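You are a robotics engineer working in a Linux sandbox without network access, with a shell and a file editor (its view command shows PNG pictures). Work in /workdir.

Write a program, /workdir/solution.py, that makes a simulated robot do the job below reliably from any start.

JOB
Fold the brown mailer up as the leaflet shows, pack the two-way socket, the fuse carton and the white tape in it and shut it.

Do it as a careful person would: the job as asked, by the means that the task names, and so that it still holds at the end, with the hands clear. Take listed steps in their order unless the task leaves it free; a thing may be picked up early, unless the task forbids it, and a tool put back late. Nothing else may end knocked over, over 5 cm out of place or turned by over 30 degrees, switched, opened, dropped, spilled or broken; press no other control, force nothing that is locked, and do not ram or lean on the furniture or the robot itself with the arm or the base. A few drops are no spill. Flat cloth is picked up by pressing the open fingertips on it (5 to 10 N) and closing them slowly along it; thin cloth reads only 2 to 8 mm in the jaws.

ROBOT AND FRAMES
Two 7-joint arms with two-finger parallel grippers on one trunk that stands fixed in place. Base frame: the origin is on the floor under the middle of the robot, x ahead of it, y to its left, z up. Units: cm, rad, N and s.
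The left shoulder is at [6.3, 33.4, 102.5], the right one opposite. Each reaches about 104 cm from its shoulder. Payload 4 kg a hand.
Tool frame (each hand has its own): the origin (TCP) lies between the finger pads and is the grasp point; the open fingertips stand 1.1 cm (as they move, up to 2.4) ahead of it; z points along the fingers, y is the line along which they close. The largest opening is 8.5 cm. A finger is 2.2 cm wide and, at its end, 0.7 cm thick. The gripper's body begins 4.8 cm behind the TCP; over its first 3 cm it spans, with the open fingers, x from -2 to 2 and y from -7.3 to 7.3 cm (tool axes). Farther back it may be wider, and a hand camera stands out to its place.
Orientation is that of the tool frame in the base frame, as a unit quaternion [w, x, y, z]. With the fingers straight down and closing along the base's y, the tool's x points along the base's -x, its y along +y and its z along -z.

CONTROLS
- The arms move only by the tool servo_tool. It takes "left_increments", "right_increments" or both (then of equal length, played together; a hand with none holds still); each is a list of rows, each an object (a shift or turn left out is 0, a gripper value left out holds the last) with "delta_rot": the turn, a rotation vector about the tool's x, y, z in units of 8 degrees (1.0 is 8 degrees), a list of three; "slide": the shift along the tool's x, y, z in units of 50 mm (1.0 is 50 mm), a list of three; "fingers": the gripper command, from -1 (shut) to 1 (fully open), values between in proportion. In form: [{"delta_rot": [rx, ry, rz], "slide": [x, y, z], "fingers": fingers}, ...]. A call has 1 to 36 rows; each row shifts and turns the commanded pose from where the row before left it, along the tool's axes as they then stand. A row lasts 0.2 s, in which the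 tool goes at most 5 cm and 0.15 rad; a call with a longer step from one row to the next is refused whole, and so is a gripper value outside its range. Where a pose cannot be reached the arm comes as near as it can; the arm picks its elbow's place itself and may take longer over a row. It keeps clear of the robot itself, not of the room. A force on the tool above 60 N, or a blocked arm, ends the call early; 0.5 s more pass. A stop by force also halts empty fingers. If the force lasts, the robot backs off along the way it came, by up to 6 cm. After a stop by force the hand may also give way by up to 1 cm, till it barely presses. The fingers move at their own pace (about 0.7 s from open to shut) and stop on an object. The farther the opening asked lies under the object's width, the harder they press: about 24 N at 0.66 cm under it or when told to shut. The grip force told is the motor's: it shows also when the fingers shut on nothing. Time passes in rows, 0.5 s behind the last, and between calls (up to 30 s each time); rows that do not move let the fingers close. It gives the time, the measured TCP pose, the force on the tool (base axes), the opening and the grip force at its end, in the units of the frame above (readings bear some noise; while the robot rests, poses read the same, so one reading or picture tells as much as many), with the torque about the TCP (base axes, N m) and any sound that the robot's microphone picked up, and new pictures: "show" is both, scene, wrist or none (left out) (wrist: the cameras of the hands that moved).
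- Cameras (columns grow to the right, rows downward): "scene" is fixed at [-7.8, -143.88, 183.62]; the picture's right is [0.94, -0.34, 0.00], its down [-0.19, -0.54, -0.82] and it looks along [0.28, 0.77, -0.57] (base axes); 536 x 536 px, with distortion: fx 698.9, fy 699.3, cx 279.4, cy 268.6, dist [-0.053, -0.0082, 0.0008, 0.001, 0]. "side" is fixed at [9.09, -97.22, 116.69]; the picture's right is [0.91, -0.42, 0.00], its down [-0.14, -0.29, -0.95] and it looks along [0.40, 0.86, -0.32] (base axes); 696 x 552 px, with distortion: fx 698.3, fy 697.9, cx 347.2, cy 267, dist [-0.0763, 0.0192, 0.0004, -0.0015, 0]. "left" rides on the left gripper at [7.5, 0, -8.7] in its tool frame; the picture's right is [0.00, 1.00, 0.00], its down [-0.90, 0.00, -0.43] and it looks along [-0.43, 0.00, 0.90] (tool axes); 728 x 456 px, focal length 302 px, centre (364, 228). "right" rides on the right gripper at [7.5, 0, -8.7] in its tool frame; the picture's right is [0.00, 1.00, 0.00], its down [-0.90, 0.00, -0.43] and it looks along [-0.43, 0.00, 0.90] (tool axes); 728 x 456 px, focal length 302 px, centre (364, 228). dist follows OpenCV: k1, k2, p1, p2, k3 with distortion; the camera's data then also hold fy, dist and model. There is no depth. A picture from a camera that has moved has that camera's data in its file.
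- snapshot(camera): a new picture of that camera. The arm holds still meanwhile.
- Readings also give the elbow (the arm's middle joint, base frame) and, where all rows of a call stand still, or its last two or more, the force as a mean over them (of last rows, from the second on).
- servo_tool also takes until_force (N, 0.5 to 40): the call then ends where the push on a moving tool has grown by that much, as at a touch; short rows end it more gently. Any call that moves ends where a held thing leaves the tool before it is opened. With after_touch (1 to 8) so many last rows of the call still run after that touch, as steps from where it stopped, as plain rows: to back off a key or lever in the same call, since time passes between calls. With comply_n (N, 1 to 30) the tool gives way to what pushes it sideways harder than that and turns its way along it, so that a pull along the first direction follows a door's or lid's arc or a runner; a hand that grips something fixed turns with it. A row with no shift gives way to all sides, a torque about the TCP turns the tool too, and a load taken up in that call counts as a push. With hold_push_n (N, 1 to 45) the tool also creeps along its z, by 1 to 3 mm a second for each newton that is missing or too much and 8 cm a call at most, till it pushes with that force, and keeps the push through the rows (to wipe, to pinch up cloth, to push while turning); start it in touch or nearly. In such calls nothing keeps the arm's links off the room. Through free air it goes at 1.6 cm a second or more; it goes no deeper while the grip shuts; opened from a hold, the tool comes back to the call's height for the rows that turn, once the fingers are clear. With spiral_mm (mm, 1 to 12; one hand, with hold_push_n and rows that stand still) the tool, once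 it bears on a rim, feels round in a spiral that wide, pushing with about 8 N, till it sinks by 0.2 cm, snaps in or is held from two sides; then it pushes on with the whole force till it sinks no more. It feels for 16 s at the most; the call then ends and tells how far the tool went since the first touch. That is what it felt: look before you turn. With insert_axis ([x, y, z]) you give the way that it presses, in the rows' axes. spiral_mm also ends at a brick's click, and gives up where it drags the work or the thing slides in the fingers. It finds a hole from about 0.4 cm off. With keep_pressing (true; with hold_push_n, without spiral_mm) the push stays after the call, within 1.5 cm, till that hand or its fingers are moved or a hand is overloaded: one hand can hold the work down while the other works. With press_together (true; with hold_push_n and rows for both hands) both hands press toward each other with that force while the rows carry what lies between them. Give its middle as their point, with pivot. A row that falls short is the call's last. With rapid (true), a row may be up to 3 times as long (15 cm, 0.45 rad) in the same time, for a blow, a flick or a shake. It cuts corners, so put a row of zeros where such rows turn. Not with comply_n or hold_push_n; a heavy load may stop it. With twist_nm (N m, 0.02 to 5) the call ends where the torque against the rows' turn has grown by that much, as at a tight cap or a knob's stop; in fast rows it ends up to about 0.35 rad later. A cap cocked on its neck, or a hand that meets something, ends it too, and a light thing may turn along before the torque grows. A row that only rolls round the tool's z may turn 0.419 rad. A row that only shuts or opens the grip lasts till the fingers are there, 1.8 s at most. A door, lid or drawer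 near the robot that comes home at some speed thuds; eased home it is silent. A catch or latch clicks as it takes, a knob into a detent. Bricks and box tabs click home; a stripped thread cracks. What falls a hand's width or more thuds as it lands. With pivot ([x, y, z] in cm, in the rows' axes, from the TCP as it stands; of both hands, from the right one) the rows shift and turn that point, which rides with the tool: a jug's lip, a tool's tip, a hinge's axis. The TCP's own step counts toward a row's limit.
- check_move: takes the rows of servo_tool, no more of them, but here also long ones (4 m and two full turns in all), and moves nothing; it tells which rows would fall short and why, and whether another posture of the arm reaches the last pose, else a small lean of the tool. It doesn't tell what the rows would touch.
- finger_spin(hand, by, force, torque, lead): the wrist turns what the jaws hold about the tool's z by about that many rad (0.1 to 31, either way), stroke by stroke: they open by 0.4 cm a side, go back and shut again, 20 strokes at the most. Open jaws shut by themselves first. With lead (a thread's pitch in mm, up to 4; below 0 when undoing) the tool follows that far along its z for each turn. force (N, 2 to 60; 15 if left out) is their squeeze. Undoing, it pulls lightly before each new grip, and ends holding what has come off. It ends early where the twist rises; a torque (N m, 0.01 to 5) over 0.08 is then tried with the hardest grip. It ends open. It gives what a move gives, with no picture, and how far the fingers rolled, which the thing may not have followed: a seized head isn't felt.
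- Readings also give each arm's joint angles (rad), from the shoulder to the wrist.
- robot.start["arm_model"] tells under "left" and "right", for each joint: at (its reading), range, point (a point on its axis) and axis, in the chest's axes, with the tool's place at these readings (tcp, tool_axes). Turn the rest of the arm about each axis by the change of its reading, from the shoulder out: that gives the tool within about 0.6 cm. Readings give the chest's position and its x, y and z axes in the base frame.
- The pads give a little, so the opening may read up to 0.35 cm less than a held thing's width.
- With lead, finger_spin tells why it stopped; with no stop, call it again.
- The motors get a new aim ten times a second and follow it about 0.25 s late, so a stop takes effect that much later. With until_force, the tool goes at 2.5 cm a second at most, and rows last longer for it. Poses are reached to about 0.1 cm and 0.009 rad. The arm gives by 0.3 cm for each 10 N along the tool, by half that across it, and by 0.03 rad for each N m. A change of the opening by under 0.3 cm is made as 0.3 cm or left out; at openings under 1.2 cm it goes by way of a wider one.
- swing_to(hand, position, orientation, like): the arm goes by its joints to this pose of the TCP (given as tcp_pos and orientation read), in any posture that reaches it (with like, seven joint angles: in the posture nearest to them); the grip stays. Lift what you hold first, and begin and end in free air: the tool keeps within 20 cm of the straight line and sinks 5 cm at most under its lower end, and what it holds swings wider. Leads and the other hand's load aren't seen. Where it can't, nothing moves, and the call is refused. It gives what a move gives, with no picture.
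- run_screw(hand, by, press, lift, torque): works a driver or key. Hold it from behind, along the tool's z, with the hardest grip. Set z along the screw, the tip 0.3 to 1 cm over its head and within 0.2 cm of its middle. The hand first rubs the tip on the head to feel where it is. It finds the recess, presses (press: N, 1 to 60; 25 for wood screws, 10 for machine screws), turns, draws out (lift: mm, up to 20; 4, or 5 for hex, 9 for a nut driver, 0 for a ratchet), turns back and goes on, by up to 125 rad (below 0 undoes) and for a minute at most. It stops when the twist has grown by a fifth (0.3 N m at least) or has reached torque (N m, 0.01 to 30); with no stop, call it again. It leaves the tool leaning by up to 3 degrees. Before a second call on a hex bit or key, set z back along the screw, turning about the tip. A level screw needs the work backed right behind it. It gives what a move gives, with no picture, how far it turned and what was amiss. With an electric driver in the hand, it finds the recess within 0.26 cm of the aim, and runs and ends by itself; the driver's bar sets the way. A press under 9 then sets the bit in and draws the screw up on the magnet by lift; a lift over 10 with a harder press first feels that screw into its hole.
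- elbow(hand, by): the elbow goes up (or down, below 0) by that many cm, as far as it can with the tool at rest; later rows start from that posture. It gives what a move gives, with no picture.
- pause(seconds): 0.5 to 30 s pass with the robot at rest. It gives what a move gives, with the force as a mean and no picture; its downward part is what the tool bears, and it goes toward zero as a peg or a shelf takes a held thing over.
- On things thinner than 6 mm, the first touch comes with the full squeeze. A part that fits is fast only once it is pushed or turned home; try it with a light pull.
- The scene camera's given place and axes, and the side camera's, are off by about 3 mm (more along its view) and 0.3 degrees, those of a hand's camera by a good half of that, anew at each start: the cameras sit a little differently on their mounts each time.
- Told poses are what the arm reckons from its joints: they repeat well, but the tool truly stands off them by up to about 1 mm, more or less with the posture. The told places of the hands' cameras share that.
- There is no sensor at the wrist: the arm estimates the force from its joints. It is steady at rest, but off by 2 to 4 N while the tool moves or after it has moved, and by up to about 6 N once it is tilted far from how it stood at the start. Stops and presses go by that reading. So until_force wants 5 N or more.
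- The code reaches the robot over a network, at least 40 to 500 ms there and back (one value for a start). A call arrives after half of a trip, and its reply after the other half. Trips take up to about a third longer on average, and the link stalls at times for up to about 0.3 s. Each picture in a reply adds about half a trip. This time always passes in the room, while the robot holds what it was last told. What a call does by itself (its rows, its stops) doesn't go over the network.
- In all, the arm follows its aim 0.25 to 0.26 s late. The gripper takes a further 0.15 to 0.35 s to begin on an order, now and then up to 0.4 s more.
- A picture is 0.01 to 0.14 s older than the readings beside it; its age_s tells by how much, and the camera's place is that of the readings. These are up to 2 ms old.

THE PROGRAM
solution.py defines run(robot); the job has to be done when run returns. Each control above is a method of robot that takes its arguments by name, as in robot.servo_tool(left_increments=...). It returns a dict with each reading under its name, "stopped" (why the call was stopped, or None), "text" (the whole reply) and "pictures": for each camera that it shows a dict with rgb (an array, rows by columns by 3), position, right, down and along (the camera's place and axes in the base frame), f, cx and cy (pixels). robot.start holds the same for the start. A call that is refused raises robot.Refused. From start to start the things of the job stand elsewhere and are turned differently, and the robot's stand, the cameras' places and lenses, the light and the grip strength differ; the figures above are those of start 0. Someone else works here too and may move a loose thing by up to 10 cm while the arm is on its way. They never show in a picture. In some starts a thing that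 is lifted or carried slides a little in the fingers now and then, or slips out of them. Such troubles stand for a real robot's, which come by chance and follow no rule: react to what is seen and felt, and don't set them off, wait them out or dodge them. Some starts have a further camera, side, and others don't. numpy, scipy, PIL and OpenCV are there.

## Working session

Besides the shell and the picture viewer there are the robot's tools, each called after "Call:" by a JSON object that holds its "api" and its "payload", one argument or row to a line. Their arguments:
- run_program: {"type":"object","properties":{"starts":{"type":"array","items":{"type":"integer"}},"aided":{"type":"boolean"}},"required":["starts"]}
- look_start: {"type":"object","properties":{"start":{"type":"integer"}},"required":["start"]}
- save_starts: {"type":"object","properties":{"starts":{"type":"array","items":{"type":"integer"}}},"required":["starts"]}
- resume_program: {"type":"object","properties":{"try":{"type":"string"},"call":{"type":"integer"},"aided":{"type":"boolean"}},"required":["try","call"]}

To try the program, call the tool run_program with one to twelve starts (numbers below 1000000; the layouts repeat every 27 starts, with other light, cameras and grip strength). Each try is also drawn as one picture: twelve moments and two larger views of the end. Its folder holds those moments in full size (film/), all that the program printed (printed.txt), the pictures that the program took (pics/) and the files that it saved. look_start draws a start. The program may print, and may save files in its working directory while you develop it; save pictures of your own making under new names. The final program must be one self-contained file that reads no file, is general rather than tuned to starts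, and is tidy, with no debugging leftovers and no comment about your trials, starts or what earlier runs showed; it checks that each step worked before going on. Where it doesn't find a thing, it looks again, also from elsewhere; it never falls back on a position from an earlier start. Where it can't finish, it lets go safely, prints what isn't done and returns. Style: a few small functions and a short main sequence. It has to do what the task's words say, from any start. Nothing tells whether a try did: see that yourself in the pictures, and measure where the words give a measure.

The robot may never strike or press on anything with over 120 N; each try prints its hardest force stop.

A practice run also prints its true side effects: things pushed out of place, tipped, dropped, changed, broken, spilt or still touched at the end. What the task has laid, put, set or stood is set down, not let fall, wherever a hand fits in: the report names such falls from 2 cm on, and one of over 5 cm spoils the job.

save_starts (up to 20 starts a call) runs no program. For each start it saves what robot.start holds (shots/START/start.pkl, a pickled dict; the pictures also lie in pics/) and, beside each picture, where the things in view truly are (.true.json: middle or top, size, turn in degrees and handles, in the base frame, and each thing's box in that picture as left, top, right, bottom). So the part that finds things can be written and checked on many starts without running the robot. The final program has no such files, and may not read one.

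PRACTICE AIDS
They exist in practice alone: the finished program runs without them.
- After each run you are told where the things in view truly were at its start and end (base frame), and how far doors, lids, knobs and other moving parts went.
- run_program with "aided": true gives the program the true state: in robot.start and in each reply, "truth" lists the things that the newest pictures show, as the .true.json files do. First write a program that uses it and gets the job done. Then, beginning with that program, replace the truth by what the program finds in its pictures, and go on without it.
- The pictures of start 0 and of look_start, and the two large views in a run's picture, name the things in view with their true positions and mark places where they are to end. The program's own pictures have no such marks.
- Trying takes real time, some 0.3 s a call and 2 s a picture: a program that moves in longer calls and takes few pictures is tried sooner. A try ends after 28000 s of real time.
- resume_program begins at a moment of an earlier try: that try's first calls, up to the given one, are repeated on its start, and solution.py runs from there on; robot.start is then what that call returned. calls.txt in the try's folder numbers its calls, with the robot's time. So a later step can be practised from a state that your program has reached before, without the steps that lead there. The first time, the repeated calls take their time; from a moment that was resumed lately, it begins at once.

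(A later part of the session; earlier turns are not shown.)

Call:
{"api": "run_program", "payload": {
  "starts": [113,117,121,122,123,124,125,126,127,128,129,130]
}}

```text
start 113: the program ran to its end; ended at 923 s after 339 calls; force stops 0; side effects: none; picture: runs/070_start113/film.png
truly, at the start (base frame, cm): brown mailer middle [55.4, 5.7, 72.2], turned -87.0 degrees; two-way socket middle [54.5, -24.9, 73.0], turned -81.0 degrees; brown mailer inside top [55.8, 5.7, 72.3], turned -87.0 degrees; fuse carton middle [73.1, -14.2, 72.9], turned 124.0 degrees; white tape middle [65.1, 42.0, 72.9], turned 17.0 degrees; brown mailer right inner wall middle [56.4, -14.2, 72.2], turned to -0.0 degrees (shut 90.0, open 0.0); brown mailer right wall top middle [56.2, -10.8, 72.2], turned to -0.0 degrees (shut 90.0, open 0.0); brown mailer right outer wall middle [56.0, -7.3, 72.2], turned to 0.0 degrees (shut 90.0, open 0.0); brown mailer right front ear middle [47.3, -6.7, 72.2], turned to -0.0 degrees (shut 90.0, open 0.0); brown mailer left wall top middle [54.5, 22.2, 72.2], turned to -0.0 degrees (shut 90.0, open 0.0); brown mailer left outer wall middle [54.7, 18.7, 72.2], turned to 0.0 degrees (shut 90.0, open 0.0); brown mailer left front ear middle [46.1, 17.2, 72.2], turned to -0.0 degrees (shut 90.0, open 0.0); brown mailer left inner wall middle [54.3, 25.6, 72.2], turned to -0.0 degrees (shut 90.0, open 0.0); brown mailer left back ear middle [63.4, 18.1, 72.2], turned to -0.0 degrees (shut 90.0, open 0.0); brown mailer right back ear middle [64.6, -5.8, 72.2], turned to -0.0 degrees (shut 90.0, open 0.0); brown mailer front wall middle [46.6, 5.2, 72.2], turned to -0.0 degrees (shut 90.0, open 0.0)
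truly, at the end (base frame, cm): brown mailer middle [52.6, -0.3, 72.1], turned -90.0 degrees; two-way socket middle [46.8, -22.2, 73.0], turned -52.0 degrees; brown mailer inside top [53.0, -0.3, 72.3], turned -90.0 degrees; fuse carton middle [71.2, -23.6, 72.9], turned 124.0 degrees; white tape middle [65.1, 42.0, 72.9], turned 17.0 degrees; brown mailer lid middle [59.5, -0.3, 83.8], turned to -11.4 degrees (shut 90.0, open 0.0); brown mailer tuck flap middle [61.2, -0.3, 91.9], turned to 0.1 degrees (shut 90.0, open 0.0); brown mailer left lid wing middle [59.6, 10.8, 83.8], turned to -2.9 degrees (shut 90.0, open 0.0); brown mailer left wall top middle [52.6, 9.3, 78.5], turned to 89.4 degrees (shut 90.0, open 0.0); brown mailer back wall middle [58.3, -0.3, 75.3], turned to 89.4 degrees (shut 90.0, open 0.0); brown mailer right lid wing middle [59.5, -11.3, 83.9], turned to 0.1 degrees (shut 90.0, open 0.0); brown mailer left inner wall middle [52.6, 8.9, 75.4], turned to 89.9 degrees (shut 90.0, open 0.0); brown mailer left back ear middle [55.8, 9.2, 75.2], turned to 89.5 degrees (shut 90.0, open 0.0); brown mailer left outer wall middle [52.6, 9.6, 75.3], turned to 89.6 degrees (shut 90.0, open 0.0); brown mailer front wall middle [47.0, -0.3, 75.3], turned to 90.5 degrees (shut 90.0, open 0.0); brown mailer right wall top middle [52.6, -9.8, 78.4], turned to 92.7 degrees (shut 90.0, open 0.0)
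truly, parts that move: brown mailer right inner wall turns from 90 (shut) to 0 (open) degrees: -0 at the start, -0 to 139.1 on the way, 86.6 at the end; brown mailer right wall top turns from 90 (shut) to 0 (open) degrees: -0 at the start, -0.6 to 94 on the way, 92.7 at the end; brown mailer right outer wall turns from 90 (shut) to 0 (open) degrees: 0 at the start, -0.1 to 90.5 on the way, 89.6 at the end; brown mailer right front ear turns from 90 (shut) to 0 (open) degrees: -0 at the start, -48.9 to 148.6 on the way, 89.5 at the end; brown mailer left wall top turns from 90 (shut) to 0 (open) degrees: -0 at the start, -0 to 92 on the way, 89.4 at the end; brown mailer left outer wall turns from 90 (shut) to 0 (open) degrees: 0 at the start, 0 to 90.5 on the way, 89.6 at the end; brown mailer left front ear turns from 90 (shut) to 0 (open) degrees: -0 at the start, -48.9 to 146.9 on the way, 89.5 at the end; brown mailer left inner wall turns from 90 (shut) to 0 (open) degrees: -0 at the start, -0 to 138.9 on the way, 89.9 at the end
Stopped: a pose is out of reach. Not done: pack the two-way socket, pack the fuse carton, pack the white tape, fold the tuck flap, fold the right wing, fold the left wing, shut the lid, draw the hands back.

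start 117: the program ran to its end; ended at 1775 s after 609 calls; force stops 0; side effects: none; picture: runs/070_start117/film.png
truly, at the start (base frame, cm): brown mailer middle [50.7, 4.1, 72.1], turned -56.0 degrees; two-way socket middle [45.3, -21.3, 73.0], turned -160.0 degrees; brown mailer inside top [51.1, 4.3, 72.3], turned -56.0 degrees; fuse carton middle [55.9, -26.1, 72.9], turned 22.0 degrees; white tape middle [64.0, 32.6, 72.9], turned 168.0 degrees; brown mailer left back ear middle [51.3, 18.9, 72.1], turned to 0.0 degrees (shut 90.0, open 0.0); brown mailer left wall top middle [41.6, 17.8, 72.1], turned to 0.0 degrees (shut 90.0, open 0.0); brown mailer left inner wall middle [39.7, 20.7, 72.1], turned to 0.0 degrees (shut 90.0, open 0.0); brown mailer right front ear middle [50.2, -10.7, 72.1], turned to -0.0 degrees (shut 90.0, open 0.0); brown mailer left lid wing middle [59.2, 23.0, 72.1], turned to 0.0 degrees (shut 90.0, open 0.0); brown mailer left outer wall middle [43.5, 14.9, 72.1], turned to -0.0 degrees (shut 90.0, open 0.0); brown mailer right inner wall middle [61.8, -12.5, 72.1], turned to 0.0 degrees (shut 90.0, open 0.0); brown mailer right wall top middle [59.9, -9.6, 72.1], turned to 0.0 degrees (shut 90.0, open 0.0); brown mailer right outer wall middle [58.0, -6.7, 72.1], turned to -0.0 degrees (shut 90.0, open 0.0); brown mailer back wall middle [58.1, 9.0, 72.1], turned to -0.0 degrees (shut 90.0, open 0.0); brown mailer left front ear middle [36.9, 9.3, 72.1], turned to -0.0 degrees (shut 90.0, open 0.0)
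truly, at the end (base frame, cm): brown mailer middle [53.2, -0.7, 72.1], turned -90.0 degrees; two-way socket middle [53.5, -6.5, 73.3], turned 180.0 degrees; brown mailer inside top [53.6, -0.7, 72.3], turned -90.0 degrees; fuse carton middle [53.3, 5.0, 73.2], turned -179.0 degrees; white tape middle [53.1, -0.7, 73.2], turned -15.0 degrees; red plug shell middle [64.9, 57.9, 74.2], turned -90.0 degrees
truly, parts that move: brown mailer left back ear turns from 90 (shut) to 0 (open) degrees: 0 at the start, -49.6 to 146.3 on the way, 89.5 at the end; brown mailer left wall top turns from 90 (shut) to 0 (open) degrees: 0 at the start, 0 to 94 on the way, 90.6 at the end; brown mailer left inner wall turns from 90 (shut) to 0 (open) degrees: 0 at the start, 0 to 135.4 on the way, 88.7 at the end; brown mailer right front ear turns from 90 (shut) to 0 (open) degrees: -0 at the start, -37 to 148.3 on the way, 89.5 at the end; brown mailer left lid wing turns from 90 (shut) to 0 (open) degrees: 0 at the start, -20.4 to 155.2 on the way, 92.5 at the end; brown mailer left outer wall turns from 90 (shut) to 0 (open) degrees: -0 at the start, -0 to 90.5 on the way, 89.6 at the end; brown mailer right inner wall turns from 90 (shut) to 0 (open) degrees: 0 at the start, 0 to 138.8 on the way, 87.7 at the end; brown mailer right wall top turns from 90 (shut) to 0 (open) degrees: 0 at the start, -0.6 to 93.9 on the way, 91.6 at the end
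The mailer is folded, packed and shut.

start 121: the program ran to its end; ended at 1403 s after 521 calls; force stops 0; side effects: none; picture: runs/070_start121/film.png
truly, at the start (base frame, cm): brown mailer middle [53.1, -6.8, 72.2], turned -88.0 degrees; two-way socket middle [58.7, -30.3, 73.3], turned 30.0 degrees; brown mailer inside top [53.5, -6.8, 72.3], turned -88.0 degrees; fuse carton middle [80.9, -22.7, 72.9], turned -116.0 degrees; white tape middle [66.5, 26.6, 72.9], turned -165.0 degrees; brown mailer right inner wall middle [53.8, -26.7, 72.2], turned to -0.0 degrees (shut 90.0, open 0.0); brown mailer right wall top middle [53.7, -23.2, 72.2], turned to -0.0 degrees (shut 90.0, open 0.0); brown mailer right front ear middle [44.9, -19.0, 72.2], turned to -0.0 degrees (shut 90.0, open 0.0); brown mailer right outer wall middle [53.6, -19.8, 72.2], turned to 0.0 degrees (shut 90.0, open 0.0); brown mailer left inner wall middle [52.5, 13.1, 72.2], turned to -0.0 degrees (shut 90.0, open 0.0); brown mailer left wall top middle [52.6, 9.7, 72.2], turned to -0.0 degrees (shut 90.0, open 0.0); brown mailer left outer wall middle [52.7, 6.2, 72.2], turned to -0.0 degrees (shut 90.0, open 0.0); brown mailer right back ear middle [62.2, -18.5, 72.1], turned to 0.0 degrees (shut 90.0, open 0.0); brown mailer left front ear middle [44.1, 4.9, 72.2], turned to -0.0 degrees (shut 90.0, open 0.0); brown mailer left back ear middle [61.4, 5.5, 72.1], turned to 0.0 degrees (shut 90.0, open 0.0); brown mailer front wall middle [44.4, -7.1, 72.2], turned to -0.0 degrees (shut 90.0, open 0.0)
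truly, at the end (base frame, cm): brown mailer middle [52.9, -0.2, 72.1], turned -90.0 degrees; two-way socket middle [53.7, -6.1, 73.3], turned 180.0 degrees; brown mailer inside top [53.3, -0.2, 72.3], turned -90.0 degrees; fuse carton middle [53.5, 5.7, 73.2], turned 1.0 degrees; white tape middle [53.5, -0.1, 73.2], turned 11.0 degrees
truly, parts that move: brown mailer right inner wall turns from 90 (shut) to 0 (open) degrees: -0 at the start, -0 to 139.8 on the way, 89 at the end; brown mailer right wall top turns from 90 (shut) to 0 (open) degrees: -0 at the start, -0.6 to 92.4 on the way, 90.3 at the end; brown mailer right front ear turns from 90 (shut) to 0 (open) degrees: -0 at the start, -41.6 to 148.2 on the way, 89.5 at the end; brown mailer right outer wall turns from 90 (shut) to 0 (open) degrees: 0 at the start, 0 to 90.6 on the way, 89.6 at the end; brown mailer left inner wall turns from 90 (shut) to 0 (open) degrees: -0 at the start, -0 to 139.7 on the way, 90.2 at the end; brown mailer left wall top turns from 90 (shut) to 0 (open) degrees: -0 at the start, -0 to 92.5 on the way, 89.2 at the end; brown mailer left outer wall turns from 90 (shut) to 0 (open) degrees: -0 at the start, -0 to 90.5 on the way, 89.6 at the end; brown mailer right back ear turns from 90 (shut) to 0 (open) degrees: 0 at the start, -44.5 to 145.2 on the way, 89.5 at the end
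The mailer is folded, packed and shut.

start 122: the program ran to its end; ended at 1497 s after 521 calls; force stops 0; side effects: none; picture: runs/070_start122/film.png
truly, at the start (base frame, cm): brown mailer middle [47.5, -3.1, 72.1], turned -124.0 degrees; two-way socket middle [81.5, -23.0, 73.0], turned 17.0 degrees; brown mailer inside top [47.9, -3.3, 72.3], turned -124.0 degrees; fuse carton middle [61.6, -31.7, 72.9], turned 96.0 degrees; white tape middle [68.4, 31.7, 72.9], turned -141.0 degrees; brown mailer right back ear middle [48.0, -17.9, 72.1], turned to 0.0 degrees (shut 90.0, open 0.0); brown mailer right lid wing middle [55.8, -22.0, 72.1], turned to 0.0 degrees (shut 90.0, open 0.0); brown mailer left front ear middle [47.1, 11.7, 72.1], turned to -0.0 degrees (shut 90.0, open 0.0); brown mailer left inner wall middle [58.7, 13.4, 72.1], turned to 0.0 degrees (shut 90.0, open 0.0); brown mailer left wall top middle [56.8, 10.5, 72.1], turned to 0.0 degrees (shut 90.0, open 0.0); brown mailer left outer wall middle [54.8, 7.7, 72.1], turned to -0.0 degrees (shut 90.0, open 0.0); brown mailer right wall top middle [38.3, -16.8, 72.1], turned to 0.0 degrees (shut 90.0, open 0.0); brown mailer right inner wall middle [36.4, -19.6, 72.1], turned to 0.0 degrees (shut 90.0, open 0.0); brown mailer right outer wall middle [40.3, -13.9, 72.1], turned to -0.0 degrees (shut 90.0, open 0.0); brown mailer back wall middle [54.8, -8.0, 72.1], turned to -0.0 degrees (shut 90.0, open 0.0); brown mailer lid middle [62.0, -12.9, 72.1], turned to -0.0 degrees (shut 90.0, open 0.0)
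truly, at the end (base frame, cm): brown mailer middle [52.9, -0.2, 72.1], turned -89.0 degrees; two-way socket middle [53.3, -5.9, 73.3], turned 180.0 degrees; brown mailer inside top [53.3, -0.2, 72.3], turned -89.0 degrees; fuse carton middle [53.3, 5.7, 73.2], turned 1.0 degrees; white tape middle [53.3, -0.1, 73.2], turned 36.0 degrees
truly, parts that move: brown mailer right back ear turns from 90 (shut) to 0 (open) degrees: 0 at the start, -42.6 to 144.7 on the way, 89.5 at the end; brown mailer right lid wing turns from 90 (shut) to 0 (open) degrees: 0 at the start, 0 to 158.2 on the way, 92.7 at the end; brown mailer left front ear turns from 90 (shut) to 0 (open) degrees: -0 at the start, -35.4 to 149.8 on the way, 89.5 at the end; brown mailer left inner wall turns from 90 (shut) to 0 (open) degrees: 0 at the start, 0 to 140 on the way, 89.3 at the end; brown mailer left wall top turns from 90 (shut) to 0 (open) degrees: 0 at the start, -0.4 to 93.2 on the way, 90 at the end; brown mailer left outer wall turns from 90 (shut) to 0 (open) degrees: -0 at the start, -0 to 90.6 on the way, 89.6 at the end; brown mailer right wall top turns from 90 (shut) to 0 (open) degrees: 0 at the start, -0.6 to 89.9 on the way, 87.7 at the end; brown mailer right inner wall turns from 90 (shut) to 0 (open) degrees: 0 at the start, 0 to 140.1 on the way, 91.6 at the end
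The mailer is folded, packed and shut.

start 123: the program ran to its end; ended at 1392 s after 527 calls; force stops 0; side effects: none; picture: runs/070_start123/film.png
truly, at the start (base frame, cm): brown mailer middle [41.9, 7.3, 72.2], turned -107.0 degrees; two-way socket middle [50.0, -20.6, 73.0], turned -155.0 degrees; brown mailer inside top [42.3, 7.2, 72.3], turned -107.0 degrees; fuse carton middle [63.7, -20.4, 72.9], turned 155.0 degrees; white tape middle [63.8, 20.4, 72.9], turned -147.0 degrees; brown mailer left outer wall middle [45.7, 19.8, 72.2], turned to 0.0 degrees (shut 90.0, open 0.0); brown mailer left back ear middle [53.7, 16.2, 72.2], turned to -0.0 degrees (shut 90.0, open 0.0); brown mailer left wall top middle [46.8, 23.1, 72.2], turned to -0.0 degrees (shut 90.0, open 0.0); brown mailer right lid wing middle [55.3, -8.4, 72.2], turned to -0.0 degrees (shut 90.0, open 0.0); brown mailer left inner wall middle [47.8, 26.4, 72.2], turned to -0.0 degrees (shut 90.0, open 0.0); brown mailer right back ear middle [46.6, -6.7, 72.2], turned to -0.0 degrees (shut 90.0, open 0.0); brown mailer right inner wall middle [36.0, -11.7, 72.2], turned to -0.0 degrees (shut 90.0, open 0.0); brown mailer left lid wing middle [61.8, 12.7, 72.2], turned to -0.0 degrees (shut 90.0, open 0.0); brown mailer left front ear middle [37.2, 21.4, 72.2], turned to -0.0 degrees (shut 90.0, open 0.0); brown mailer right wall top middle [37.0, -8.4, 72.2], turned to -0.0 degrees (shut 90.0, open 0.0); brown mailer back wall middle [50.3, 4.7, 72.2], turned to 0.0 degrees (shut 90.0, open 0.0)
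truly, at the end (base frame, cm): brown mailer middle [53.1, -0.8, 72.1], turned -90.0 degrees; two-way socket middle [53.4, -6.6, 73.3], turned -1.0 degrees; brown mailer inside top [53.5, -0.8, 72.3], turned -90.0 degrees; fuse carton middle [53.3, 4.8, 73.2], turned 2.0 degrees; white tape middle [53.4, -0.9, 73.2], turned 36.0 degrees; red plug shell middle [59.9, 62.9, 74.2], turned -90.0 degrees
truly, parts that move: brown mailer left outer wall turns from 90 (shut) to 0 (open) degrees: 0 at the start, 0 to 90.6 on the way, 89.6 at the end; brown mailer left back ear turns from 90 (shut) to 0 (open) degrees: -0 at the start, -43.9 to 146 on the way, 89.5 at the end; brown mailer left wall top turns from 90 (shut) to 0 (open) degrees: -0 at the start, -0 to 90.5 on the way, 87.2 at the end; brown mailer right lid wing turns from 90 (shut) to 0 (open) degrees: -0 at the start, -0 to 159.3 on the way, 94.7 at the end; brown mailer left inner wall turns from 90 (shut) to 0 (open) degrees: -0 at the start, -0 to 140.6 on the way, 92.1 at the end; brown mailer right back ear turns from 90 (shut) to 0 (open) degrees: -0 at the start, -43.9 to 143 on the way, 89.5 at the end; brown mailer right inner wall turns from 90 (shut) to 0 (open) degrees: -0 at the start, -0 to 141 on the way, 90.6 at the end; brown mailer left lid wing turns from 90 (shut) to 0 (open) degrees: -0 at the start, -20.6 to 155.6 on the way, 91.2 at the end
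The mailer is folded, packed and shut.

start 124: the program ran to its end; ended at 1403 s after 500 calls; force stops 0; side effects: none; picture: runs/070_start124/film.png
truly, at the start (base frame, cm): brown mailer middle [54.1, 11.3, 72.1], turned -76.0 degrees; two-way socket middle [74.8, -5.5, 73.0], turned 92.0 degrees; brown mailer inside top [54.5, 11.4, 72.3], turned -76.0 degrees; fuse carton middle [70.4, -25.0, 72.9], turned 0.0 degrees; white tape middle [72.6, 24.8, 73.2], turned 24.0 degrees; brown mailer right inner wall middle [59.0, -8.0, 72.1], turned to -0.0 degrees (shut 90.0, open 0.0); brown mailer left outer wall middle [50.9, 23.9, 72.1], turned to 0.0 degrees (shut 90.0, open 0.0); brown mailer left wall top middle [50.0, 27.3, 72.1], turned to -0.0 degrees (shut 90.0, open 0.0); brown mailer left front ear middle [42.7, 20.8, 72.1], turned to -0.0 degrees (shut 90.0, open 0.0); brown mailer right wall top middle [58.1, -4.7, 72.1], turned to -0.0 degrees (shut 90.0, open 0.0); brown mailer left inner wall middle [49.2, 30.6, 72.1], turned to 0.0 degrees (shut 90.0, open 0.0); brown mailer right front ear middle [48.6, -2.4, 72.2], turned to -0.0 degrees (shut 90.0, open 0.0); brown mailer left back ear middle [59.5, 25.1, 72.1], turned to 0.0 degrees (shut 90.0, open 0.0); brown mailer right outer wall middle [57.3, -1.3, 72.1], turned to -0.0 degrees (shut 90.0, open 0.0); brown mailer front wall middle [45.6, 9.2, 72.1], turned to -0.0 degrees (shut 90.0, open 0.0); brown mailer back wall middle [62.6, 13.5, 72.1], turned to -0.0 degrees (shut 90.0, open 0.0)
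truly, at the end (base frame, cm): brown mailer middle [52.9, -0.2, 72.1], turned -90.0 degrees; two-way socket middle [53.3, -6.0, 73.3], turned 0.0 degrees; brown mailer inside top [53.3, -0.2, 72.3], turned -90.0 degrees; fuse carton middle [53.2, 5.5, 73.2], turned -180.0 degrees; white tape middle [53.3, -0.2, 73.2], turned -147.0 degrees
truly, parts that move: brown mailer right inner wall turns from 90 (shut) to 0 (open) degrees: -0 at the start, -0 to 139.9 on the way, 87.4 at the end; brown mailer left outer wall turns from 90 (shut) to 0 (open) degrees: 0 at the start, 0 to 90.5 on the way, 89.6 at the end; brown mailer left wall top turns from 90 (shut) to 0 (open) degrees: -0 at the start, -0 to 91.5 on the way, 88.6 at the end; brown mailer left front ear turns from 90 (shut) to 0 (open) degrees: -0 at the start, -48.2 to 149 on the way, 89.5 at the end; brown mailer right wall top turns from 90 (shut) to 0 (open) degrees: -0 at the start, -0.7 to 94 on the way, 91.9 at the end; brown mailer left inner wall turns from 90 (shut) to 0 (open) degrees: 0 at the start, 0 to 138 on the way, 90.8 at the end; brown mailer right front ear turns from 90 (shut) to 0 (open) degrees: -0 at the start, -48.2 to 151.5 on the way, 89.5 at the end; brown mailer left back ear turns from 90 (shut) to 0 (open) degrees: 0 at the start, -44.4 to 145 on the way, 89.5 at the end
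The mailer is folded, packed and shut.

start 125: the program ran to its end; ended at 1371 s after 499 calls; force stops 0; side effects: none; picture: runs/070_start125/film.png
truly, at the start (base frame, cm): brown mailer middle [48.2, -1.7, 72.1], turned -118.0 degrees; two-way socket middle [47.2, -25.2, 73.0], turned 45.0 degrees; brown mailer inside top [48.6, -1.9, 72.3], turned -118.0 degrees; fuse carton middle [55.7, -37.8, 72.9], turned -172.0 degrees; white tape middle [70.2, 15.9, 72.9], turned 44.0 degrees; brown mailer left outer wall middle [54.4, 9.7, 72.1], turned to -0.0 degrees (shut 90.0, open 0.0); brown mailer left wall top middle [56.1, 12.7, 72.1], turned to 0.0 degrees (shut 90.0, open 0.0); brown mailer left inner wall middle [57.7, 15.8, 72.1], turned to 0.0 degrees (shut 90.0, open 0.0); brown mailer left front ear middle [46.3, 12.9, 72.1], turned to -0.0 degrees (shut 90.0, open 0.0); brown mailer left back ear middle [61.6, 4.7, 72.1], turned to 0.0 degrees (shut 90.0, open 0.0); brown mailer front wall middle [40.5, 2.4, 72.1], turned to 0.0 degrees (shut 90.0, open 0.0); brown mailer back wall middle [56.0, -5.9, 72.1], turned to -0.0 degrees (shut 90.0, open 0.0); brown mailer left lid wing middle [68.9, -0.4, 72.1], turned to 0.0 degrees (shut 90.0, open 0.0); brown mailer right back ear middle [50.1, -16.4, 72.1], turned to 0.0 degrees (shut 90.0, open 0.0); brown mailer right inner wall middle [38.8, -19.2, 72.1], turned to 0.0 degrees (shut 90.0, open 0.0); brown mailer right wall top middle [40.4, -16.2, 72.1], turned to 0.0 degrees (shut 90.0, open 0.0)
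truly, at the end (base frame, cm): brown mailer middle [53.1, -0.2, 72.1], turned -90.0 degrees; two-way socket middle [53.8, -6.2, 73.3], turned 179.0 degrees; brown mailer inside top [53.5, -0.2, 72.3], turned -90.0 degrees; fuse carton middle [53.7, 5.7, 73.2], turned 1.0 degrees; white tape middle [53.7, -0.3, 73.2], turned -139.0 degrees
truly, parts that move: brown mailer left outer wall turns from 90 (shut) to 0 (open) degrees: -0 at the start, -0 to 90.5 on the way, 89.6 at the end; brown mailer left wall top turns from 90 (shut) to 0 (open) degrees: 0 at the start, 0 to 93.9 on the way, 90.7 at the end; brown mailer left inner wall turns from 90 (shut) to 0 (open) degrees: 0 at the start, 0 to 139.7 on the way, 88.6 at the end; brown mailer left front ear turns from 90 (shut) to 0 (open) degrees: -0 at the start, -44.7 to 150.5 on the way, 89.5 at the end; brown mailer left back ear turns from 90 (shut) to 0 (open) degrees: 0 at the start, -47.7 to 144.5 on the way, 89.5 at the end; brown mailer front wall turns from 90 (shut) to 0 (open) degrees: 0 at the start, 0 to 151 on the way, 89.2 at the end; brown mailer back wall turns from 90 (shut) to 0 (open) degrees: -0 at the start, -0 to 153 on the way, 91.1 at the end; brown mailer left lid wing turns from 90 (shut) to 0 (open) degrees: 0 at the start, -21.1 to 155.6 on the way, 92.2 at the end
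The mailer is folded, packed and shut.

start 126: the program ran to its end; ended at 1437 s after 522 calls; force stops 0; side effects: none; picture: runs/070_start126/film.png
truly, at the start (base frame, cm): brown mailer middle [38.9, 3.4, 72.1], turned -110.0 degrees; two-way socket middle [36.8, -29.3, 73.0], turned -37.0 degrees; brown mailer inside top [39.3, 3.3, 72.3], turned -110.0 degrees; fuse carton middle [59.6, -25.0, 72.9], turned -52.0 degrees; white tape middle [61.7, 23.5, 72.9], turned -32.0 degrees; brown mailer left back ear middle [51.2, 11.7, 72.1], turned to 0.0 degrees (shut 90.0, open 0.0); brown mailer left wall top middle [44.7, 18.9, 72.1], turned to 0.0 degrees (shut 90.0, open 0.0); brown mailer left inner wall middle [45.9, 22.1, 72.1], turned to 0.0 degrees (shut 90.0, open 0.0); brown mailer left outer wall middle [43.5, 15.6, 72.1], turned to -0.0 degrees (shut 90.0, open 0.0); brown mailer left lid wing middle [59.2, 7.7, 72.1], turned to 0.0 degrees (shut 90.0, open 0.0); brown mailer right lid wing middle [51.5, -13.0, 72.1], turned to 0.0 degrees (shut 90.0, open 0.0); brown mailer left front ear middle [35.0, 17.7, 72.1], turned to -0.0 degrees (shut 90.0, open 0.0); brown mailer back wall middle [47.2, 0.4, 72.1], turned to -0.0 degrees (shut 90.0, open 0.0); brown mailer right back ear middle [42.9, -10.8, 72.1], turned to 0.0 degrees (shut 90.0, open 0.0); brown mailer lid middle [55.3, -2.7, 72.1], turned to -0.0 degrees (shut 90.0, open 0.0); brown mailer right inner wall middle [32.0, -15.2, 72.1], turned to 0.0 degrees (shut 90.0, open 0.0)
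truly, at the end (base frame, cm): brown mailer middle [53.0, -0.2, 72.1], turned -90.0 degrees; two-way socket middle [53.2, -6.1, 73.3], turned 180.0 degrees; brown mailer inside top [53.4, -0.2, 72.3], turned -90.0 degrees; fuse carton middle [53.4, 5.3, 73.2], turned -179.0 degrees; white tape middle [53.3, -0.2, 73.2], turned 145.0 degrees; red plug shell middle [54.8, 57.9, 74.2], turned -90.0 degrees; green plug shell middle [54.8, 65.2, 74.2], turned -50.0 degrees; yellow plug shell middle [62.1, 57.9, 74.2], turned -70.0 degrees; blue plug shell middle [62.1, 65.2, 74.2], turned -30.0 degrees
truly, parts that move: brown mailer left back ear turns from 90 (shut) to 0 (open) degrees: 0 at the start, -52.3 to 144.9 on the way, 89.5 at the end; brown mailer left wall top turns from 90 (shut) to 0 (open) degrees: 0 at the start, 0 to 94 on the way, 90.8 at the end; brown mailer left inner wall turns from 90 (shut) to 0 (open) degrees: 0 at the start, 0 to 140.2 on the way, 88.5 at the end; brown mailer left outer wall turns from 90 (shut) to 0 (open) degrees: -0 at the start, -0 to 90.5 on the way, 89.6 at the end; brown mailer left lid wing turns from 90 (shut) to 0 (open) degrees: 0 at the start, -20.6 to 157.6 on the way, 94 at the end; brown mailer right lid wing turns from 90 (shut) to 0 (open) degrees: 0 at the start, 0 to 156.2 on the way, 91.4 at the end; brown mailer left front ear turns from 90 (shut) to 0 (open) degrees: -0 at the start, -42.6 to 150.1 on the way, 89.5 at the end; brown mailer back wall turns from 90 (shut) to 0 (open) degrees: -0 at the start, -0 to 154.3 on the way, 91.1 at the end
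The mailer is folded, packed and shut.

start 127: the program ran to its end; ended at 1519 s after 574 calls; force stops 0; side effects: none; picture: runs/070_start127/film.png
truly, at the start (base frame, cm): brown mailer middle [56.3, 16.1, 72.2], turned 139.0 degrees; two-way socket middle [66.3, -10.6, 73.0], turned -123.0 degrees; brown mailer inside top [56.0, 15.8, 72.3], turned 139.0 degrees; fuse carton middle [67.6, -20.8, 72.9], turned 62.0 degrees; white tape middle [77.4, 39.9, 72.9], turned 52.0 degrees; brown mailer right wall top middle [43.9, 26.9, 72.2], turned to -0.0 degrees (shut 90.0, open 0.0); brown mailer right outer wall middle [46.5, 24.6, 72.2], turned to 0.0 degrees (shut 90.0, open 0.0); brown mailer left lid wing middle [53.1, -4.3, 72.2], turned to -0.0 degrees (shut 90.0, open 0.0); brown mailer right inner wall middle [41.3, 29.2, 72.2], turned to -0.0 degrees (shut 90.0, open 0.0); brown mailer right front ear middle [52.9, 30.5, 72.2], turned to -0.0 degrees (shut 90.0, open 0.0); brown mailer right back ear middle [41.5, 17.5, 72.2], turned to -0.0 degrees (shut 90.0, open 0.0); brown mailer left back ear middle [59.6, 1.7, 72.2], turned to -0.0 degrees (shut 90.0, open 0.0); brown mailer tuck flap middle [39.3, -3.3, 72.1], turned to 0.0 degrees (shut 90.0, open 0.0); brown mailer lid middle [44.8, 2.9, 72.2], turned to -0.0 degrees (shut 90.0, open 0.0); brown mailer front wall middle [62.0, 22.7, 72.2], turned to -0.0 degrees (shut 90.0, open 0.0); brown mailer back wall middle [50.5, 9.4, 72.2], turned to 0.0 degrees (shut 90.0, open 0.0)
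truly, at the end (base frame, cm): brown mailer middle [52.9, -0.7, 72.1], turned -90.0 degrees; two-way socket middle [53.3, -6.5, 73.3], turned 0.0 degrees; brown mailer inside top [53.3, -0.7, 72.3], turned -90.0 degrees; fuse carton middle [54.5, 5.0, 73.2], turned -5.0 degrees; white tape middle [53.1, -0.7, 73.2], turned -143.0 degrees
truly, parts that move: brown mailer right wall top turns from 90 (shut) to 0 (open) degrees: -0 at the start, -0.7 to 94 on the way, 91.8 at the end; brown mailer right outer wall turns from 90 (shut) to 0 (open) degrees: 0 at the start, 0 to 90.5 on the way, 89.6 at the end; brown mailer left lid wing turns from 90 (shut) to 0 (open) degrees: -0 at the start, -21.7 to 156.3 on the way, 92 at the end; brown mailer right inner wall turns from 90 (shut) to 0 (open) degrees: -0 at the start, -0 to 140.1 on the way, 87.6 at the end; brown mailer right front ear turns from 90 (shut) to 0 (open) degrees: -0 at the start, -38.6 to 147.5 on the way, 89.5 at the end; brown mailer right back ear turns from 90 (shut) to 0 (open) degrees: -0 at the start, -41.8 to 143.9 on the way, 89.5 at the end; brown mailer left back ear turns from 90 (shut) to 0 (open) degrees: -0 at the start, -41.8 to 147.1 on the way, 89.5 at the end; brown mailer tuck flap turns from 90 (shut) to 0 (open) degrees: 0 at the start, -0.1 to 122.4 on the way, 89.7 at the end
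The mailer is folded, packed and shut.

start 128: the program ran to its end; ended at 1476 s after 529 calls; force stops 0; side effects: none; picture: runs/070_start128/film.png
truly, at the start (base frame, cm): brown mailer middle [49.0, 1.6, 72.2], turned -64.0 degrees; two-way socket middle [75.2, -24.4, 73.0], turned 80.0 degrees; brown mailer inside top [49.4, 1.8, 72.3], turned -64.0 degrees; fuse carton middle [42.1, -22.7, 72.9], turned 7.0 degrees; white tape middle [72.5, 25.7, 72.9], turned -62.0 degrees; brown mailer left outer wall middle [43.3, 13.3, 72.2], turned to 0.0 degrees (shut 90.0, open 0.0); brown mailer left wall top middle [41.8, 16.4, 72.2], turned to -0.0 degrees (shut 90.0, open 0.0); brown mailer right inner wall middle [57.7, -16.3, 72.2], turned to -0.0 degrees (shut 90.0, open 0.0); brown mailer left inner wall middle [40.3, 19.5, 72.2], turned to -0.0 degrees (shut 90.0, open 0.0); brown mailer left back ear middle [51.6, 16.2, 72.2], turned to -0.0 degrees (shut 90.0, open 0.0); brown mailer left front ear middle [36.0, 8.6, 72.2], turned to -0.0 degrees (shut 90.0, open 0.0); brown mailer right wall top middle [56.2, -13.2, 72.2], turned to -0.0 degrees (shut 90.0, open 0.0); brown mailer right front ear middle [46.5, -13.0, 72.2], turned to -0.0 degrees (shut 90.0, open 0.0); brown mailer back wall middle [57.0, 5.4, 72.2], turned to 0.0 degrees (shut 90.0, open 0.0); brown mailer front wall middle [41.1, -2.3, 72.2], turned to -0.0 degrees (shut 90.0, open 0.0); brown mailer right outer wall middle [54.7, -10.1, 72.2], turned to 0.0 degrees (shut 90.0, open 0.0)
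truly, at the end (base frame, cm): brown mailer middle [53.0, -0.5, 72.1], turned -90.0 degrees; two-way socket middle [53.3, -6.4, 73.3], turned 180.0 degrees; brown mailer inside top [53.4, -0.5, 72.3], turned -90.0 degrees; fuse carton middle [53.4, 5.1, 73.2], turned -179.0 degrees; white tape middle [53.1, -0.6, 73.2], turned 113.0 degrees
truly, parts that move: brown mailer left outer wall turns from 90 (shut) to 0 (open) degrees: 0 at the start, 0 to 90.5 on the way, 89.6 at the end; brown mailer left wall top turns from 90 (shut) to 0 (open) degrees: -0 at the start, -0.1 to 91.3 on the way, 88.5 at the end; brown mailer right inner wall turns from 90 (shut) to 0 (open) degrees: -0 at the start, -0 to 138.7 on the way, 87.5 at the end; brown mailer left inner wall turns from 90 (shut) to 0 (open) degrees: -0 at the start, -0.1 to 138 on the way, 90.8 at the end; brown mailer left back ear turns from 90 (shut) to 0 (open) degrees: -0 at the start, -44.6 to 142.6 on the way, 89.5 at the end; brown mailer left front ear turns from 90 (shut) to 0 (open) degrees: -0 at the start, -42.5 to 150.7 on the way, 89.5 at the end; brown mailer right wall top turns from 90 (shut) to 0 (open) degrees: -0 at the start, -0.6 to 93.9 on the way, 91.9 at the end; brown mailer right front ear turns from 90 (shut) to 0 (open) degrees: -0 at the start, -42.5 to 151.2 on the way, 89.5 at the end
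The mailer is folded, packed and shut.

start 129: the program ran to its end; ended at 1410 s after 523 calls; force stops 0; side effects: none; picture: runs/070_start129/film.png
truly, at the start (base frame, cm): brown mailer middle [50.9, 10.7, 72.2], turned 145.0 degrees; two-way socket middle [52.8, -27.1, 73.0], turned 77.0 degrees; brown mailer inside top [50.7, 10.4, 72.3], turned 145.0 degrees; fuse carton middle [73.3, -25.3, 72.9], turned -153.0 degrees; white tape middle [68.1, 29.2, 72.9], turned -15.0 degrees; brown mailer front wall middle [55.9, 17.9, 72.2], turned to -0.0 degrees (shut 90.0, open 0.0); brown mailer right front ear middle [46.1, 24.7, 72.2], turned to -0.0 degrees (shut 90.0, open 0.0); brown mailer right outer wall middle [40.2, 18.2, 72.2], turned to -0.0 degrees (shut 90.0, open 0.0); brown mailer right wall top middle [37.4, 20.2, 72.2], turned to -0.0 degrees (shut 90.0, open 0.0); brown mailer left lid wing middle [49.9, -9.9, 72.2], turned to -0.0 degrees (shut 90.0, open 0.0); brown mailer right inner wall middle [34.6, 22.1, 72.2], turned to -0.0 degrees (shut 90.0, open 0.0); brown mailer back wall middle [45.8, 3.5, 72.2], turned to -0.0 degrees (shut 90.0, open 0.0); brown mailer right back ear middle [36.1, 10.5, 72.2], turned to -0.0 degrees (shut 90.0, open 0.0); brown mailer left front ear middle [65.7, 10.9, 72.2], turned to -0.0 degrees (shut 90.0, open 0.0); brown mailer left back ear middle [55.7, -3.3, 72.2], turned to -0.0 degrees (shut 90.0, open 0.0); brown mailer left outer wall middle [61.5, 3.2, 72.2], turned to -0.0 degrees (shut 90.0, open 0.0)
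truly, at the end (base frame, cm): brown mailer middle [53.1, -0.2, 72.1], turned -90.0 degrees; two-way socket middle [53.5, -6.2, 73.3], turned 0.0 degrees; brown mailer inside top [53.5, -0.2, 72.3], turned -90.0 degrees; fuse carton middle [53.2, 5.7, 73.2], turned 1.0 degrees; white tape middle [53.5, -0.1, 73.2], turned 163.0 degrees
truly, parts that move: brown mailer front wall turns from 90 (shut) to 0 (open) degrees: -0 at the start, -0 to 148.4 on the way, 89.2 at the end; brown mailer right front ear turns from 90 (shut) to 0 (open) degrees: -0 at the start, -33.7 to 148.2 on the way, 89.5 at the end; brown mailer right outer wall turns from 90 (shut) to 0 (open) degrees: -0 at the start, -0 to 90.5 on the way, 89.6 at the end; brown mailer right wall top turns from 90 (shut) to 0 (open) degrees: -0 at the start, -0.6 to 93.9 on the way, 91.7 at the end; brown mailer left lid wing turns from 90 (shut) to 0 (open) degrees: -0 at the start, -20.7 to 154.8 on the way, 92.3 at the end; brown mailer right inner wall turns from 90 (shut) to 0 (open) degrees: -0 at the start, -0 to 139.4 on the way, 87.6 at the end; brown mailer back wall turns from 90 (shut) to 0 (open) degrees: -0 at the start, -0 to 153 on the way, 91.1 at the end; brown mailer right back ear turns from 90 (shut) to 0 (open) degrees: -0 at the start, -47.5 to 145.4 on the way, 89.5 at the end
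The mailer is folded, packed and shut.

start 130: the program ran to its end; ended at 1390 s after 538 calls; force stops 0; side effects: none; picture: runs/070_start130/film.png
truly, at the start (base frame, cm): brown mailer middle [43.3, -8.2, 72.1], turned -112.0 degrees; two-way socket middle [60.6, -19.7, 73.3], turned 62.0 degrees; brown mailer inside top [43.7, -8.3, 72.3], turned -112.0 degrees; fuse carton middle [71.9, -31.7, 72.9], turned -5.0 degrees; white tape middle [61.6, 15.4, 72.9], turned 137.0 degrees; brown mailer right lid wing middle [55.3, -25.0, 72.1], turned to 0.0 degrees (shut 90.0, open 0.0); brown mailer right back ear middle [46.8, -22.5, 72.1], turned to 0.0 degrees (shut 90.0, open 0.0); brown mailer left inner wall middle [50.8, 10.3, 72.1], turned to -0.0 degrees (shut 90.0, open 0.0); brown mailer left wall top middle [49.5, 7.1, 72.1], turned to -0.0 degrees (shut 90.0, open 0.0); brown mailer left outer wall middle [48.2, 3.9, 72.1], turned to -0.0 degrees (shut 90.0, open 0.0); brown mailer right wall top middle [37.1, -23.4, 72.1], turned to 0.0 degrees (shut 90.0, open 0.0); brown mailer right inner wall middle [35.8, -26.6, 72.1], turned to 0.0 degrees (shut 90.0, open 0.0); brown mailer left back ear middle [55.8, -0.3, 72.1], turned to 0.0 degrees (shut 90.0, open 0.0); brown mailer right outer wall middle [38.4, -20.2, 72.1], turned to 0.0 degrees (shut 90.0, open 0.0); brown mailer lid middle [59.5, -14.7, 72.1], turned to -0.0 degrees (shut 90.0, open 0.0); brown mailer left front ear middle [39.8, 6.2, 72.2], turned to -0.0 degrees (shut 90.0, open 0.0)
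truly, at the end (base frame, cm): brown mailer middle [53.0, -1.2, 72.1], turned -90.0 degrees; two-way socket middle [53.5, -6.8, 73.3], turned 0.0 degrees; brown mailer inside top [53.4, -1.2, 72.3], turned -90.0 degrees; fuse carton middle [53.4, 4.8, 73.2], turned -179.0 degrees; white tape middle [53.1, -1.1, 73.2], turned -35.0 degrees; red plug shell middle [64.9, 57.9, 74.2], turned -90.0 degrees
truly, parts that move: brown mailer right lid wing turns from 90 (shut) to 0 (open) degrees: 0 at the start, 0 to 158 on the way, 92.7 at the end; brown mailer right back ear turns from 90 (shut) to 0 (open) degrees: 0 at the start, -42.4 to 142.2 on the way, 89.5 at the end; brown mailer left inner wall turns from 90 (shut) to 0 (open) degrees: -0 at the start, -0 to 140.4 on the way, 88.6 at the end; brown mailer left wall top turns from 90 (shut) to 0 (open) degrees: -0 at the start, -0 to 93.9 on the way, 90.8 at the end; brown mailer left outer wall turns from 90 (shut) to 0 (open) degrees: -0 at the start, -0 to 90.5 on the way, 89.6 at the end; brown mailer right wall top turns from 90 (shut) to 0 (open) degrees: 0 at the start, -0.6 to 93.1 on the way, 91.2 at the end; brown mailer right inner wall turns from 90 (shut) to 0 (open) degrees: 0 at the start, 0 to 135.4 on the way, 88.2 at the end; brown mailer left back ear turns from 90 (shut) to 0 (open) degrees: 0 at the start, -42.4 to 148.1 on the way, 89.5 at the end
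The mailer is folded, packed and shut.
```

```bash
cd /workdir; cp solution.py /tmp/solution_070.py; tail -22 runs/070_start113/calls.txt | awk '{printf "%s %s %s; ",$1,$2,$4}'; echo; ls runs/070_start113/pics/*.png | sed 's/.*\///' | sort -n | tail -8 | tr '\n' ' '; cat dev/p1_motion.py
python3 - <<'E'
import cv2,glob,numpy as np
f=sorted(glob.glob('/workdir/runs/070_start113/pics/*right.png'),key=lambda f:int(f.split('/')[-1].split('_')[0]))[-3:]
film=cv2.imread('/workdir/runs/070_start113/film.png')[600:]
cv2.imwrite('/tmp/o.png',np.vstack([cv2.resize(np.hstack([cv2.imread(x) for x in f]),(1280,267)),film]))
E
```

```text
318 879.7 snapshot; 319 880.6 swing_to; 320 882.2 swing_to; 321 884.0 servo_tool; 322 889.0 servo_tool; 323 893.8 servo_tool; 324 894.9 servo_tool; 325 895.0 snapshot; 326 896.2 servo_tool; 327 898.2 servo_tool; 328 900.5 servo_tool; 329 901.8 servo_tool; 330 904.6 servo_tool; 331 904.7 snapshot; 332 907.0 servo_tool; 333 908.3 servo_tool; 334 913.7 servo_tool; 335 915.9 servo_tool; 336 916.1 snapshot; 337 917.7 servo_tool; 338 920.1 servo_tool; 339 922.7 servo_tool; 
304_left.png 346_right.png 347_left.png 366_right.png 367_left.png 374_right.png 380_right.png 385_right.png import re
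from contextlib import contextmanager, suppress

import cv2
import numpy as np
from scipy.spatial.transform import Rotation as Rot

HANDS = {1: "right", -1: "left"}
FINGERS_DOWN = np.diag([1.0, -1.0, -1.0])
TABLE, FREE_AIR = 72.0, 80.5


class Failed(Exception):
    """A step that could not be done."""


def vec(*values):
    return np.array(values, float)


def sin(degrees):
    return np.sin(np.radians(degrees))


def cos(degrees):
    return np.cos(np.radians(degrees))


def wrap(degrees, period=360.0):
    return (degrees + period / 2) % period - period / 2


def turn2(degrees):
    return np.array([[cos(degrees), -sin(degrees)], [sin(degrees), cos(degrees)]])


def turn3(axis, degrees):
    return Rot.from_rotvec(np.radians(degrees) * np.asarray(axis, float)).as_matrix()


# ---------------------------------------------------------------- hand poses
# A pose is [x, y, z, lean x, lean y, heading, opening]: the point between the
# fingertips, how far the hand leans from upright (degrees), the side that its
# camera is on (degrees) and the opening.

def pose(x, y, z, lean=(0, 0), heading=90, opening=0):
    return vec(x, y, z, *lean, heading, opening)


def shifted(p, dx=0, dy=0, dz=0, opening=None):
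    return vec(p[0] + dx, p[1] + dy, p[2] + dz, *p[3:6], p[6] if opening is None else opening)


def tip_ahead(opening):
    """How far the fingertips stand ahead of the TCP."""
    return 2.4 - 5.7 * (cos(6) - np.sqrt(1 - (max(opening, 0) / 11.4 - sin(6)) ** 2))


def axes_of(p):
    return turn3((-p[4], p[3], 0), 1) @ turn3((0, 0, 1), p[5]) @ FINGERS_DOWN


def tool_of(p):
    axes = axes_of(p)
    return p[:3] - axes[:, 2] * tip_ahead(p[6]), axes


def pose_of(tip, axes, heading_near, opening):
    back = -axes[:, 2]
    lean = back[:2] / max(np.hypot(*back[:2]), 1e-9) * np.degrees(np.arccos(min(back[2], 1.0)))
    x = turn3((-lean[1], lean[0], 0), -1) @ axes[:, 0]
    heading = heading_near + wrap(np.degrees(np.arctan2(x[1], x[0])) - heading_near)
    return vec(*tip, *lean, heading, opening)


def read_tool(reply, side):
    w, x, y, z = reply[HANDS[side] + "_orientation"]
    return vec(*reply[HANDS[side] + "_tcp_pos"]), Rot.from_quat([x, y, z, w]).as_matrix()


class Frame:
    """A level frame on the table. Poses are written for the right hand and mirrored for the left."""

    def __init__(self, x, y, z, yaw):
        self.origin, self.yaw = vec(x, y, z), yaw

    def points(self, local):
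        return np.asarray(local, float) @ turn3((0, 0, 1), self.yaw).T + self.origin

    def local(self, points):
        return (np.asarray(points, float) - self.origin) @ turn3((0, 0, 1), self.yaw)

    def place(self, side, p):
        heading = p[5] if side > 0 else 180 - p[5]
        lean = turn2(self.yaw) @ (side * p[3], p[4])
        return vec(*self.points((side * p[0], p[1], p[2])), *lean, heading + self.yaw, p[6])

    def unplace(self, side, p):
        (u, v, z), lean, heading = self.local(p[:3]), turn2(-self.yaw) @ p[3:5], p[5] - self.yaw
        return vec(side * u, v, z, side * lean[0], lean[1], heading if side > 0 else 180 - heading, p[6])


class Kinematics:
    """One arm's joints, to choose postures and to know what it reaches."""

    def __init__(self, start, side):
        model, chest = start["arm_model"][HANDS[side]], vec(*start["chest position"])
        self.at, self.limits = vec(*model["at"]), np.array(model["range"])
        self.points, self.axes = np.array(model["point"]) + chest, np.array(model["axis"])
        self.tcp, self.tool = vec(*model["tcp"]) + chest, read_tool(start, side)[1]

    def forward(self, q):
        turn, shift, points, axes = np.eye(3), np.zeros(3), [], []
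        steps = Rot.from_rotvec(self.axes * (q - self.at)[:, None]).as_matrix()
        for point, axis, step in zip(self.points, self.axes, steps):
            points.append(turn @ point + shift)
            axes.append(turn @ axis)
            shift, turn = shift + turn @ (point - step @ point), turn @ step
        return turn @ self.tcp + shift, turn @ self.tool, np.array(points), np.array(axes)

    def solve(self, p):
        """Joint angles with the elbow up for a pose, or None if it is out of reach."""
        tcp, tool = tool_of(p)
        bearing = np.arctan2(*(tcp - self.points[0])[1::-1])
        rest = vec(-bearing, 0.6, 0, 1.5, 0, 1.1, 0)
        q = rest + vec(0, 0, 0, 0, 0, 0, np.clip(np.radians(p[5]) - bearing, -3, 3) * self.roll_sign())
        for i in range(60):
            at, axes_now, points, axes = self.forward(q)
            error = np.r_[(tcp - at) / 30, Rot.from_matrix(tool @ axes_now.T).as_rotvec()]
            jacobian = np.vstack([np.cross(axes, at - points).T / 30, axes.T])
            inverse = jacobian.T @ np.linalg.inv(jacobian @ jacobian.T + 1e-3 * np.eye(6))
            step = inverse @ error
            if i < 45:
                step += (np.eye(7) - inverse @ jacobian) @ ((rest - q) * vec(0, 0.3, 0.3, 0, 0.1, 0.15, 0))
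            q = np.clip(q + step * min(1, 0.4 / max(np.abs(step).max(), 1e-9)), *self.limits.T)
        return q if np.linalg.norm(error) < 0.01 else None

    def roll_sign(self):
        return -np.sign(self.axes[6] @ self.tool[:, 2])


class Arms:
    """Moves the hands through lists of poses and keeps track of what they were told."""

    def __init__(self, robot):
        self.robot, self.reply, self.clicks = robot, robot.start, 0
        self.kinematics = {side: Kinematics(robot.start, side) for side in HANDS}
        self.told = {side: pose(0, 0, 0, heading=0, opening=8.5) for side in HANDS}
        for side in HANDS:
            self.told[side] = self.measured(side)

    def note(self, reply):
        self.reply = reply
        self.clicks += str(reply.get("heard")).count("click")

    def reading(self, side, name):
        return np.array(self.reply[f"{HANDS[side]}_{name}"])

    def measured(self, side):
        tcp, axes = read_tool(self.reply, side)
        heading, opening = self.told[side][5:]
        return pose_of(tcp + axes[:, 2] * tip_ahead(opening), axes, heading, opening)

    def lag(self, side):
        """How far the hand is from where it was told to be."""
        return (self.measured(side) - self.told[side])[:3]

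    def from_shoulder(self, side, point):
        """The distance and the bearing of a point."""
        x, y = vec(*point[:2]) - self.kinematics[side].points[1][:2]
        return np.hypot(x, y), np.degrees(np.arctan2(y, x))

    def swing(self, side, p):
        """Goes by the joints to a pose in free air, in a posture with the elbow up."""
        p = shifted(p, opening=self.told[side][6])
        like = self.kinematics[side].solve(p)
        if like is None:
            raise Failed("a pose is out of reach")
        tcp, axes = tool_of(p)
        self.reply = self.robot.swing_to(hand=HANDS[side], position=tcp.tolist(), like=like.tolist(),
                                         orientation=np.roll(Rot.from_matrix(axes).as_quat(), 1).tolist())
        self.told[side] = p

    def settle(self):
        """Brings the elbows, which wander in the course of the work, back up and apart."""
        for side in HANDS:
            with suppress(Failed, self.robot.Refused):
                self.swing(side, self.told[side])

    def unflip(self, side):
        """Brings a wrist that has gone over to its mirrored posture back: straightened, it turns in place."""
        if self.reading(side, "joint angles")[5] > 0:
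            return
        start = self.told[side]
        for _ in range(3):
            straighter = self.reading(side, "joint angles") * vec(1, 1, 1, 1, 1, 0.4, 1)
            axes = self.kinematics[side].forward(straighter)[1]
            self.go(side, pose_of((50, start[1], start[2] + 8), axes, *start[5:]))
        self.swing(side, self.told[side])
        self.go(side, start)

    def steps(self, ways, step):
        """Cuts the ways, which have equally many poses, into steps that one row can make."""
        now = {side: self.told[side] for side in ways}
        for leg in zip(*ways.values()):
            goal = dict(zip(ways, leg))
            count = 1
            for side in ways:
                change = goal[side] - now[side]
                angle = np.hypot(*change[3:5]) + abs(change[5])
                length = np.linalg.norm(change[:3]) + 0.04 * np.hypot(*change[3:5]) + 0.2 * abs(change[6])
                count = max(count, int(np.ceil(max(length / step, angle / 8, abs(change[6]) / 2) - 1e-6)))
            for i in range(1, count + 1):
                yield {side: now[side] + (goal[side] - now[side]) * i / count for side in ways}
            now = goal

    def move(self, ways, step=4.0, carrying=False, **options):
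        """Runs {side: poses}. False if a wanted touch or the loss of what is carried ended it early."""
        steps = list(self.steps(ways, step))
        for first in range(0, len(steps), 36):
            rows = {HANDS[side] + "_increments": [] for side in ways}
            for poses in steps[first:first + 36]:
                for side, p in poses.items():
                    rows[HANDS[side] + "_increments"].append(row(self.told[side], p))
                    self.told[side] = p
            self.note(self.robot.servo_tool(**rows, **options))
            stop = self.reply["stopped"]
            if not stop and "out of reach" not in self.reply["text"]:
                for side in ways:
                    if self.told[side][2] > FREE_AIR:
                        self.told[side][:3] += 0.4 * self.lag(side)
                continue
            wanted, self.told = self.told, {side: self.measured(side) for side in HANDS}
            slipped = re.search(r"row (\d+) \((\w+).*left the tool", stop or "")
            if slipped and slipped[2] not in [HANDS[side] for side in ways]:
                raise Failed("the mailer slid away under the hand that held it down")
            if slipped and not carrying:
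                rest = [{**wanted, **poses} for poses in steps[first + int(slipped[1]):] or steps[-1:]]
                return self.move({side: [poses[side] for poses in rest] for side in HANDS}, step, **options)
            if slipped or "as much as was asked" in str(stop):
                return False
            raise Failed(stop or "a pose is out of reach")
        return True

    def go(self, side, *poses, **options):
        return self.move({side: poses}, **options)


def row(old, new):
    (tcp, axes), (next_tcp, next_axes) = tool_of(old), tool_of(new)
    return {"slide": (axes.T @ (next_tcp - tcp) / 5).tolist(),
            "delta_rot": (Rot.from_matrix(axes.T @ next_axes).as_rotvec(degrees=True) / 8).tolist(),
            "fingers": float(np.clip(new[6] / 4.25 - 1, -1, 1))}
```

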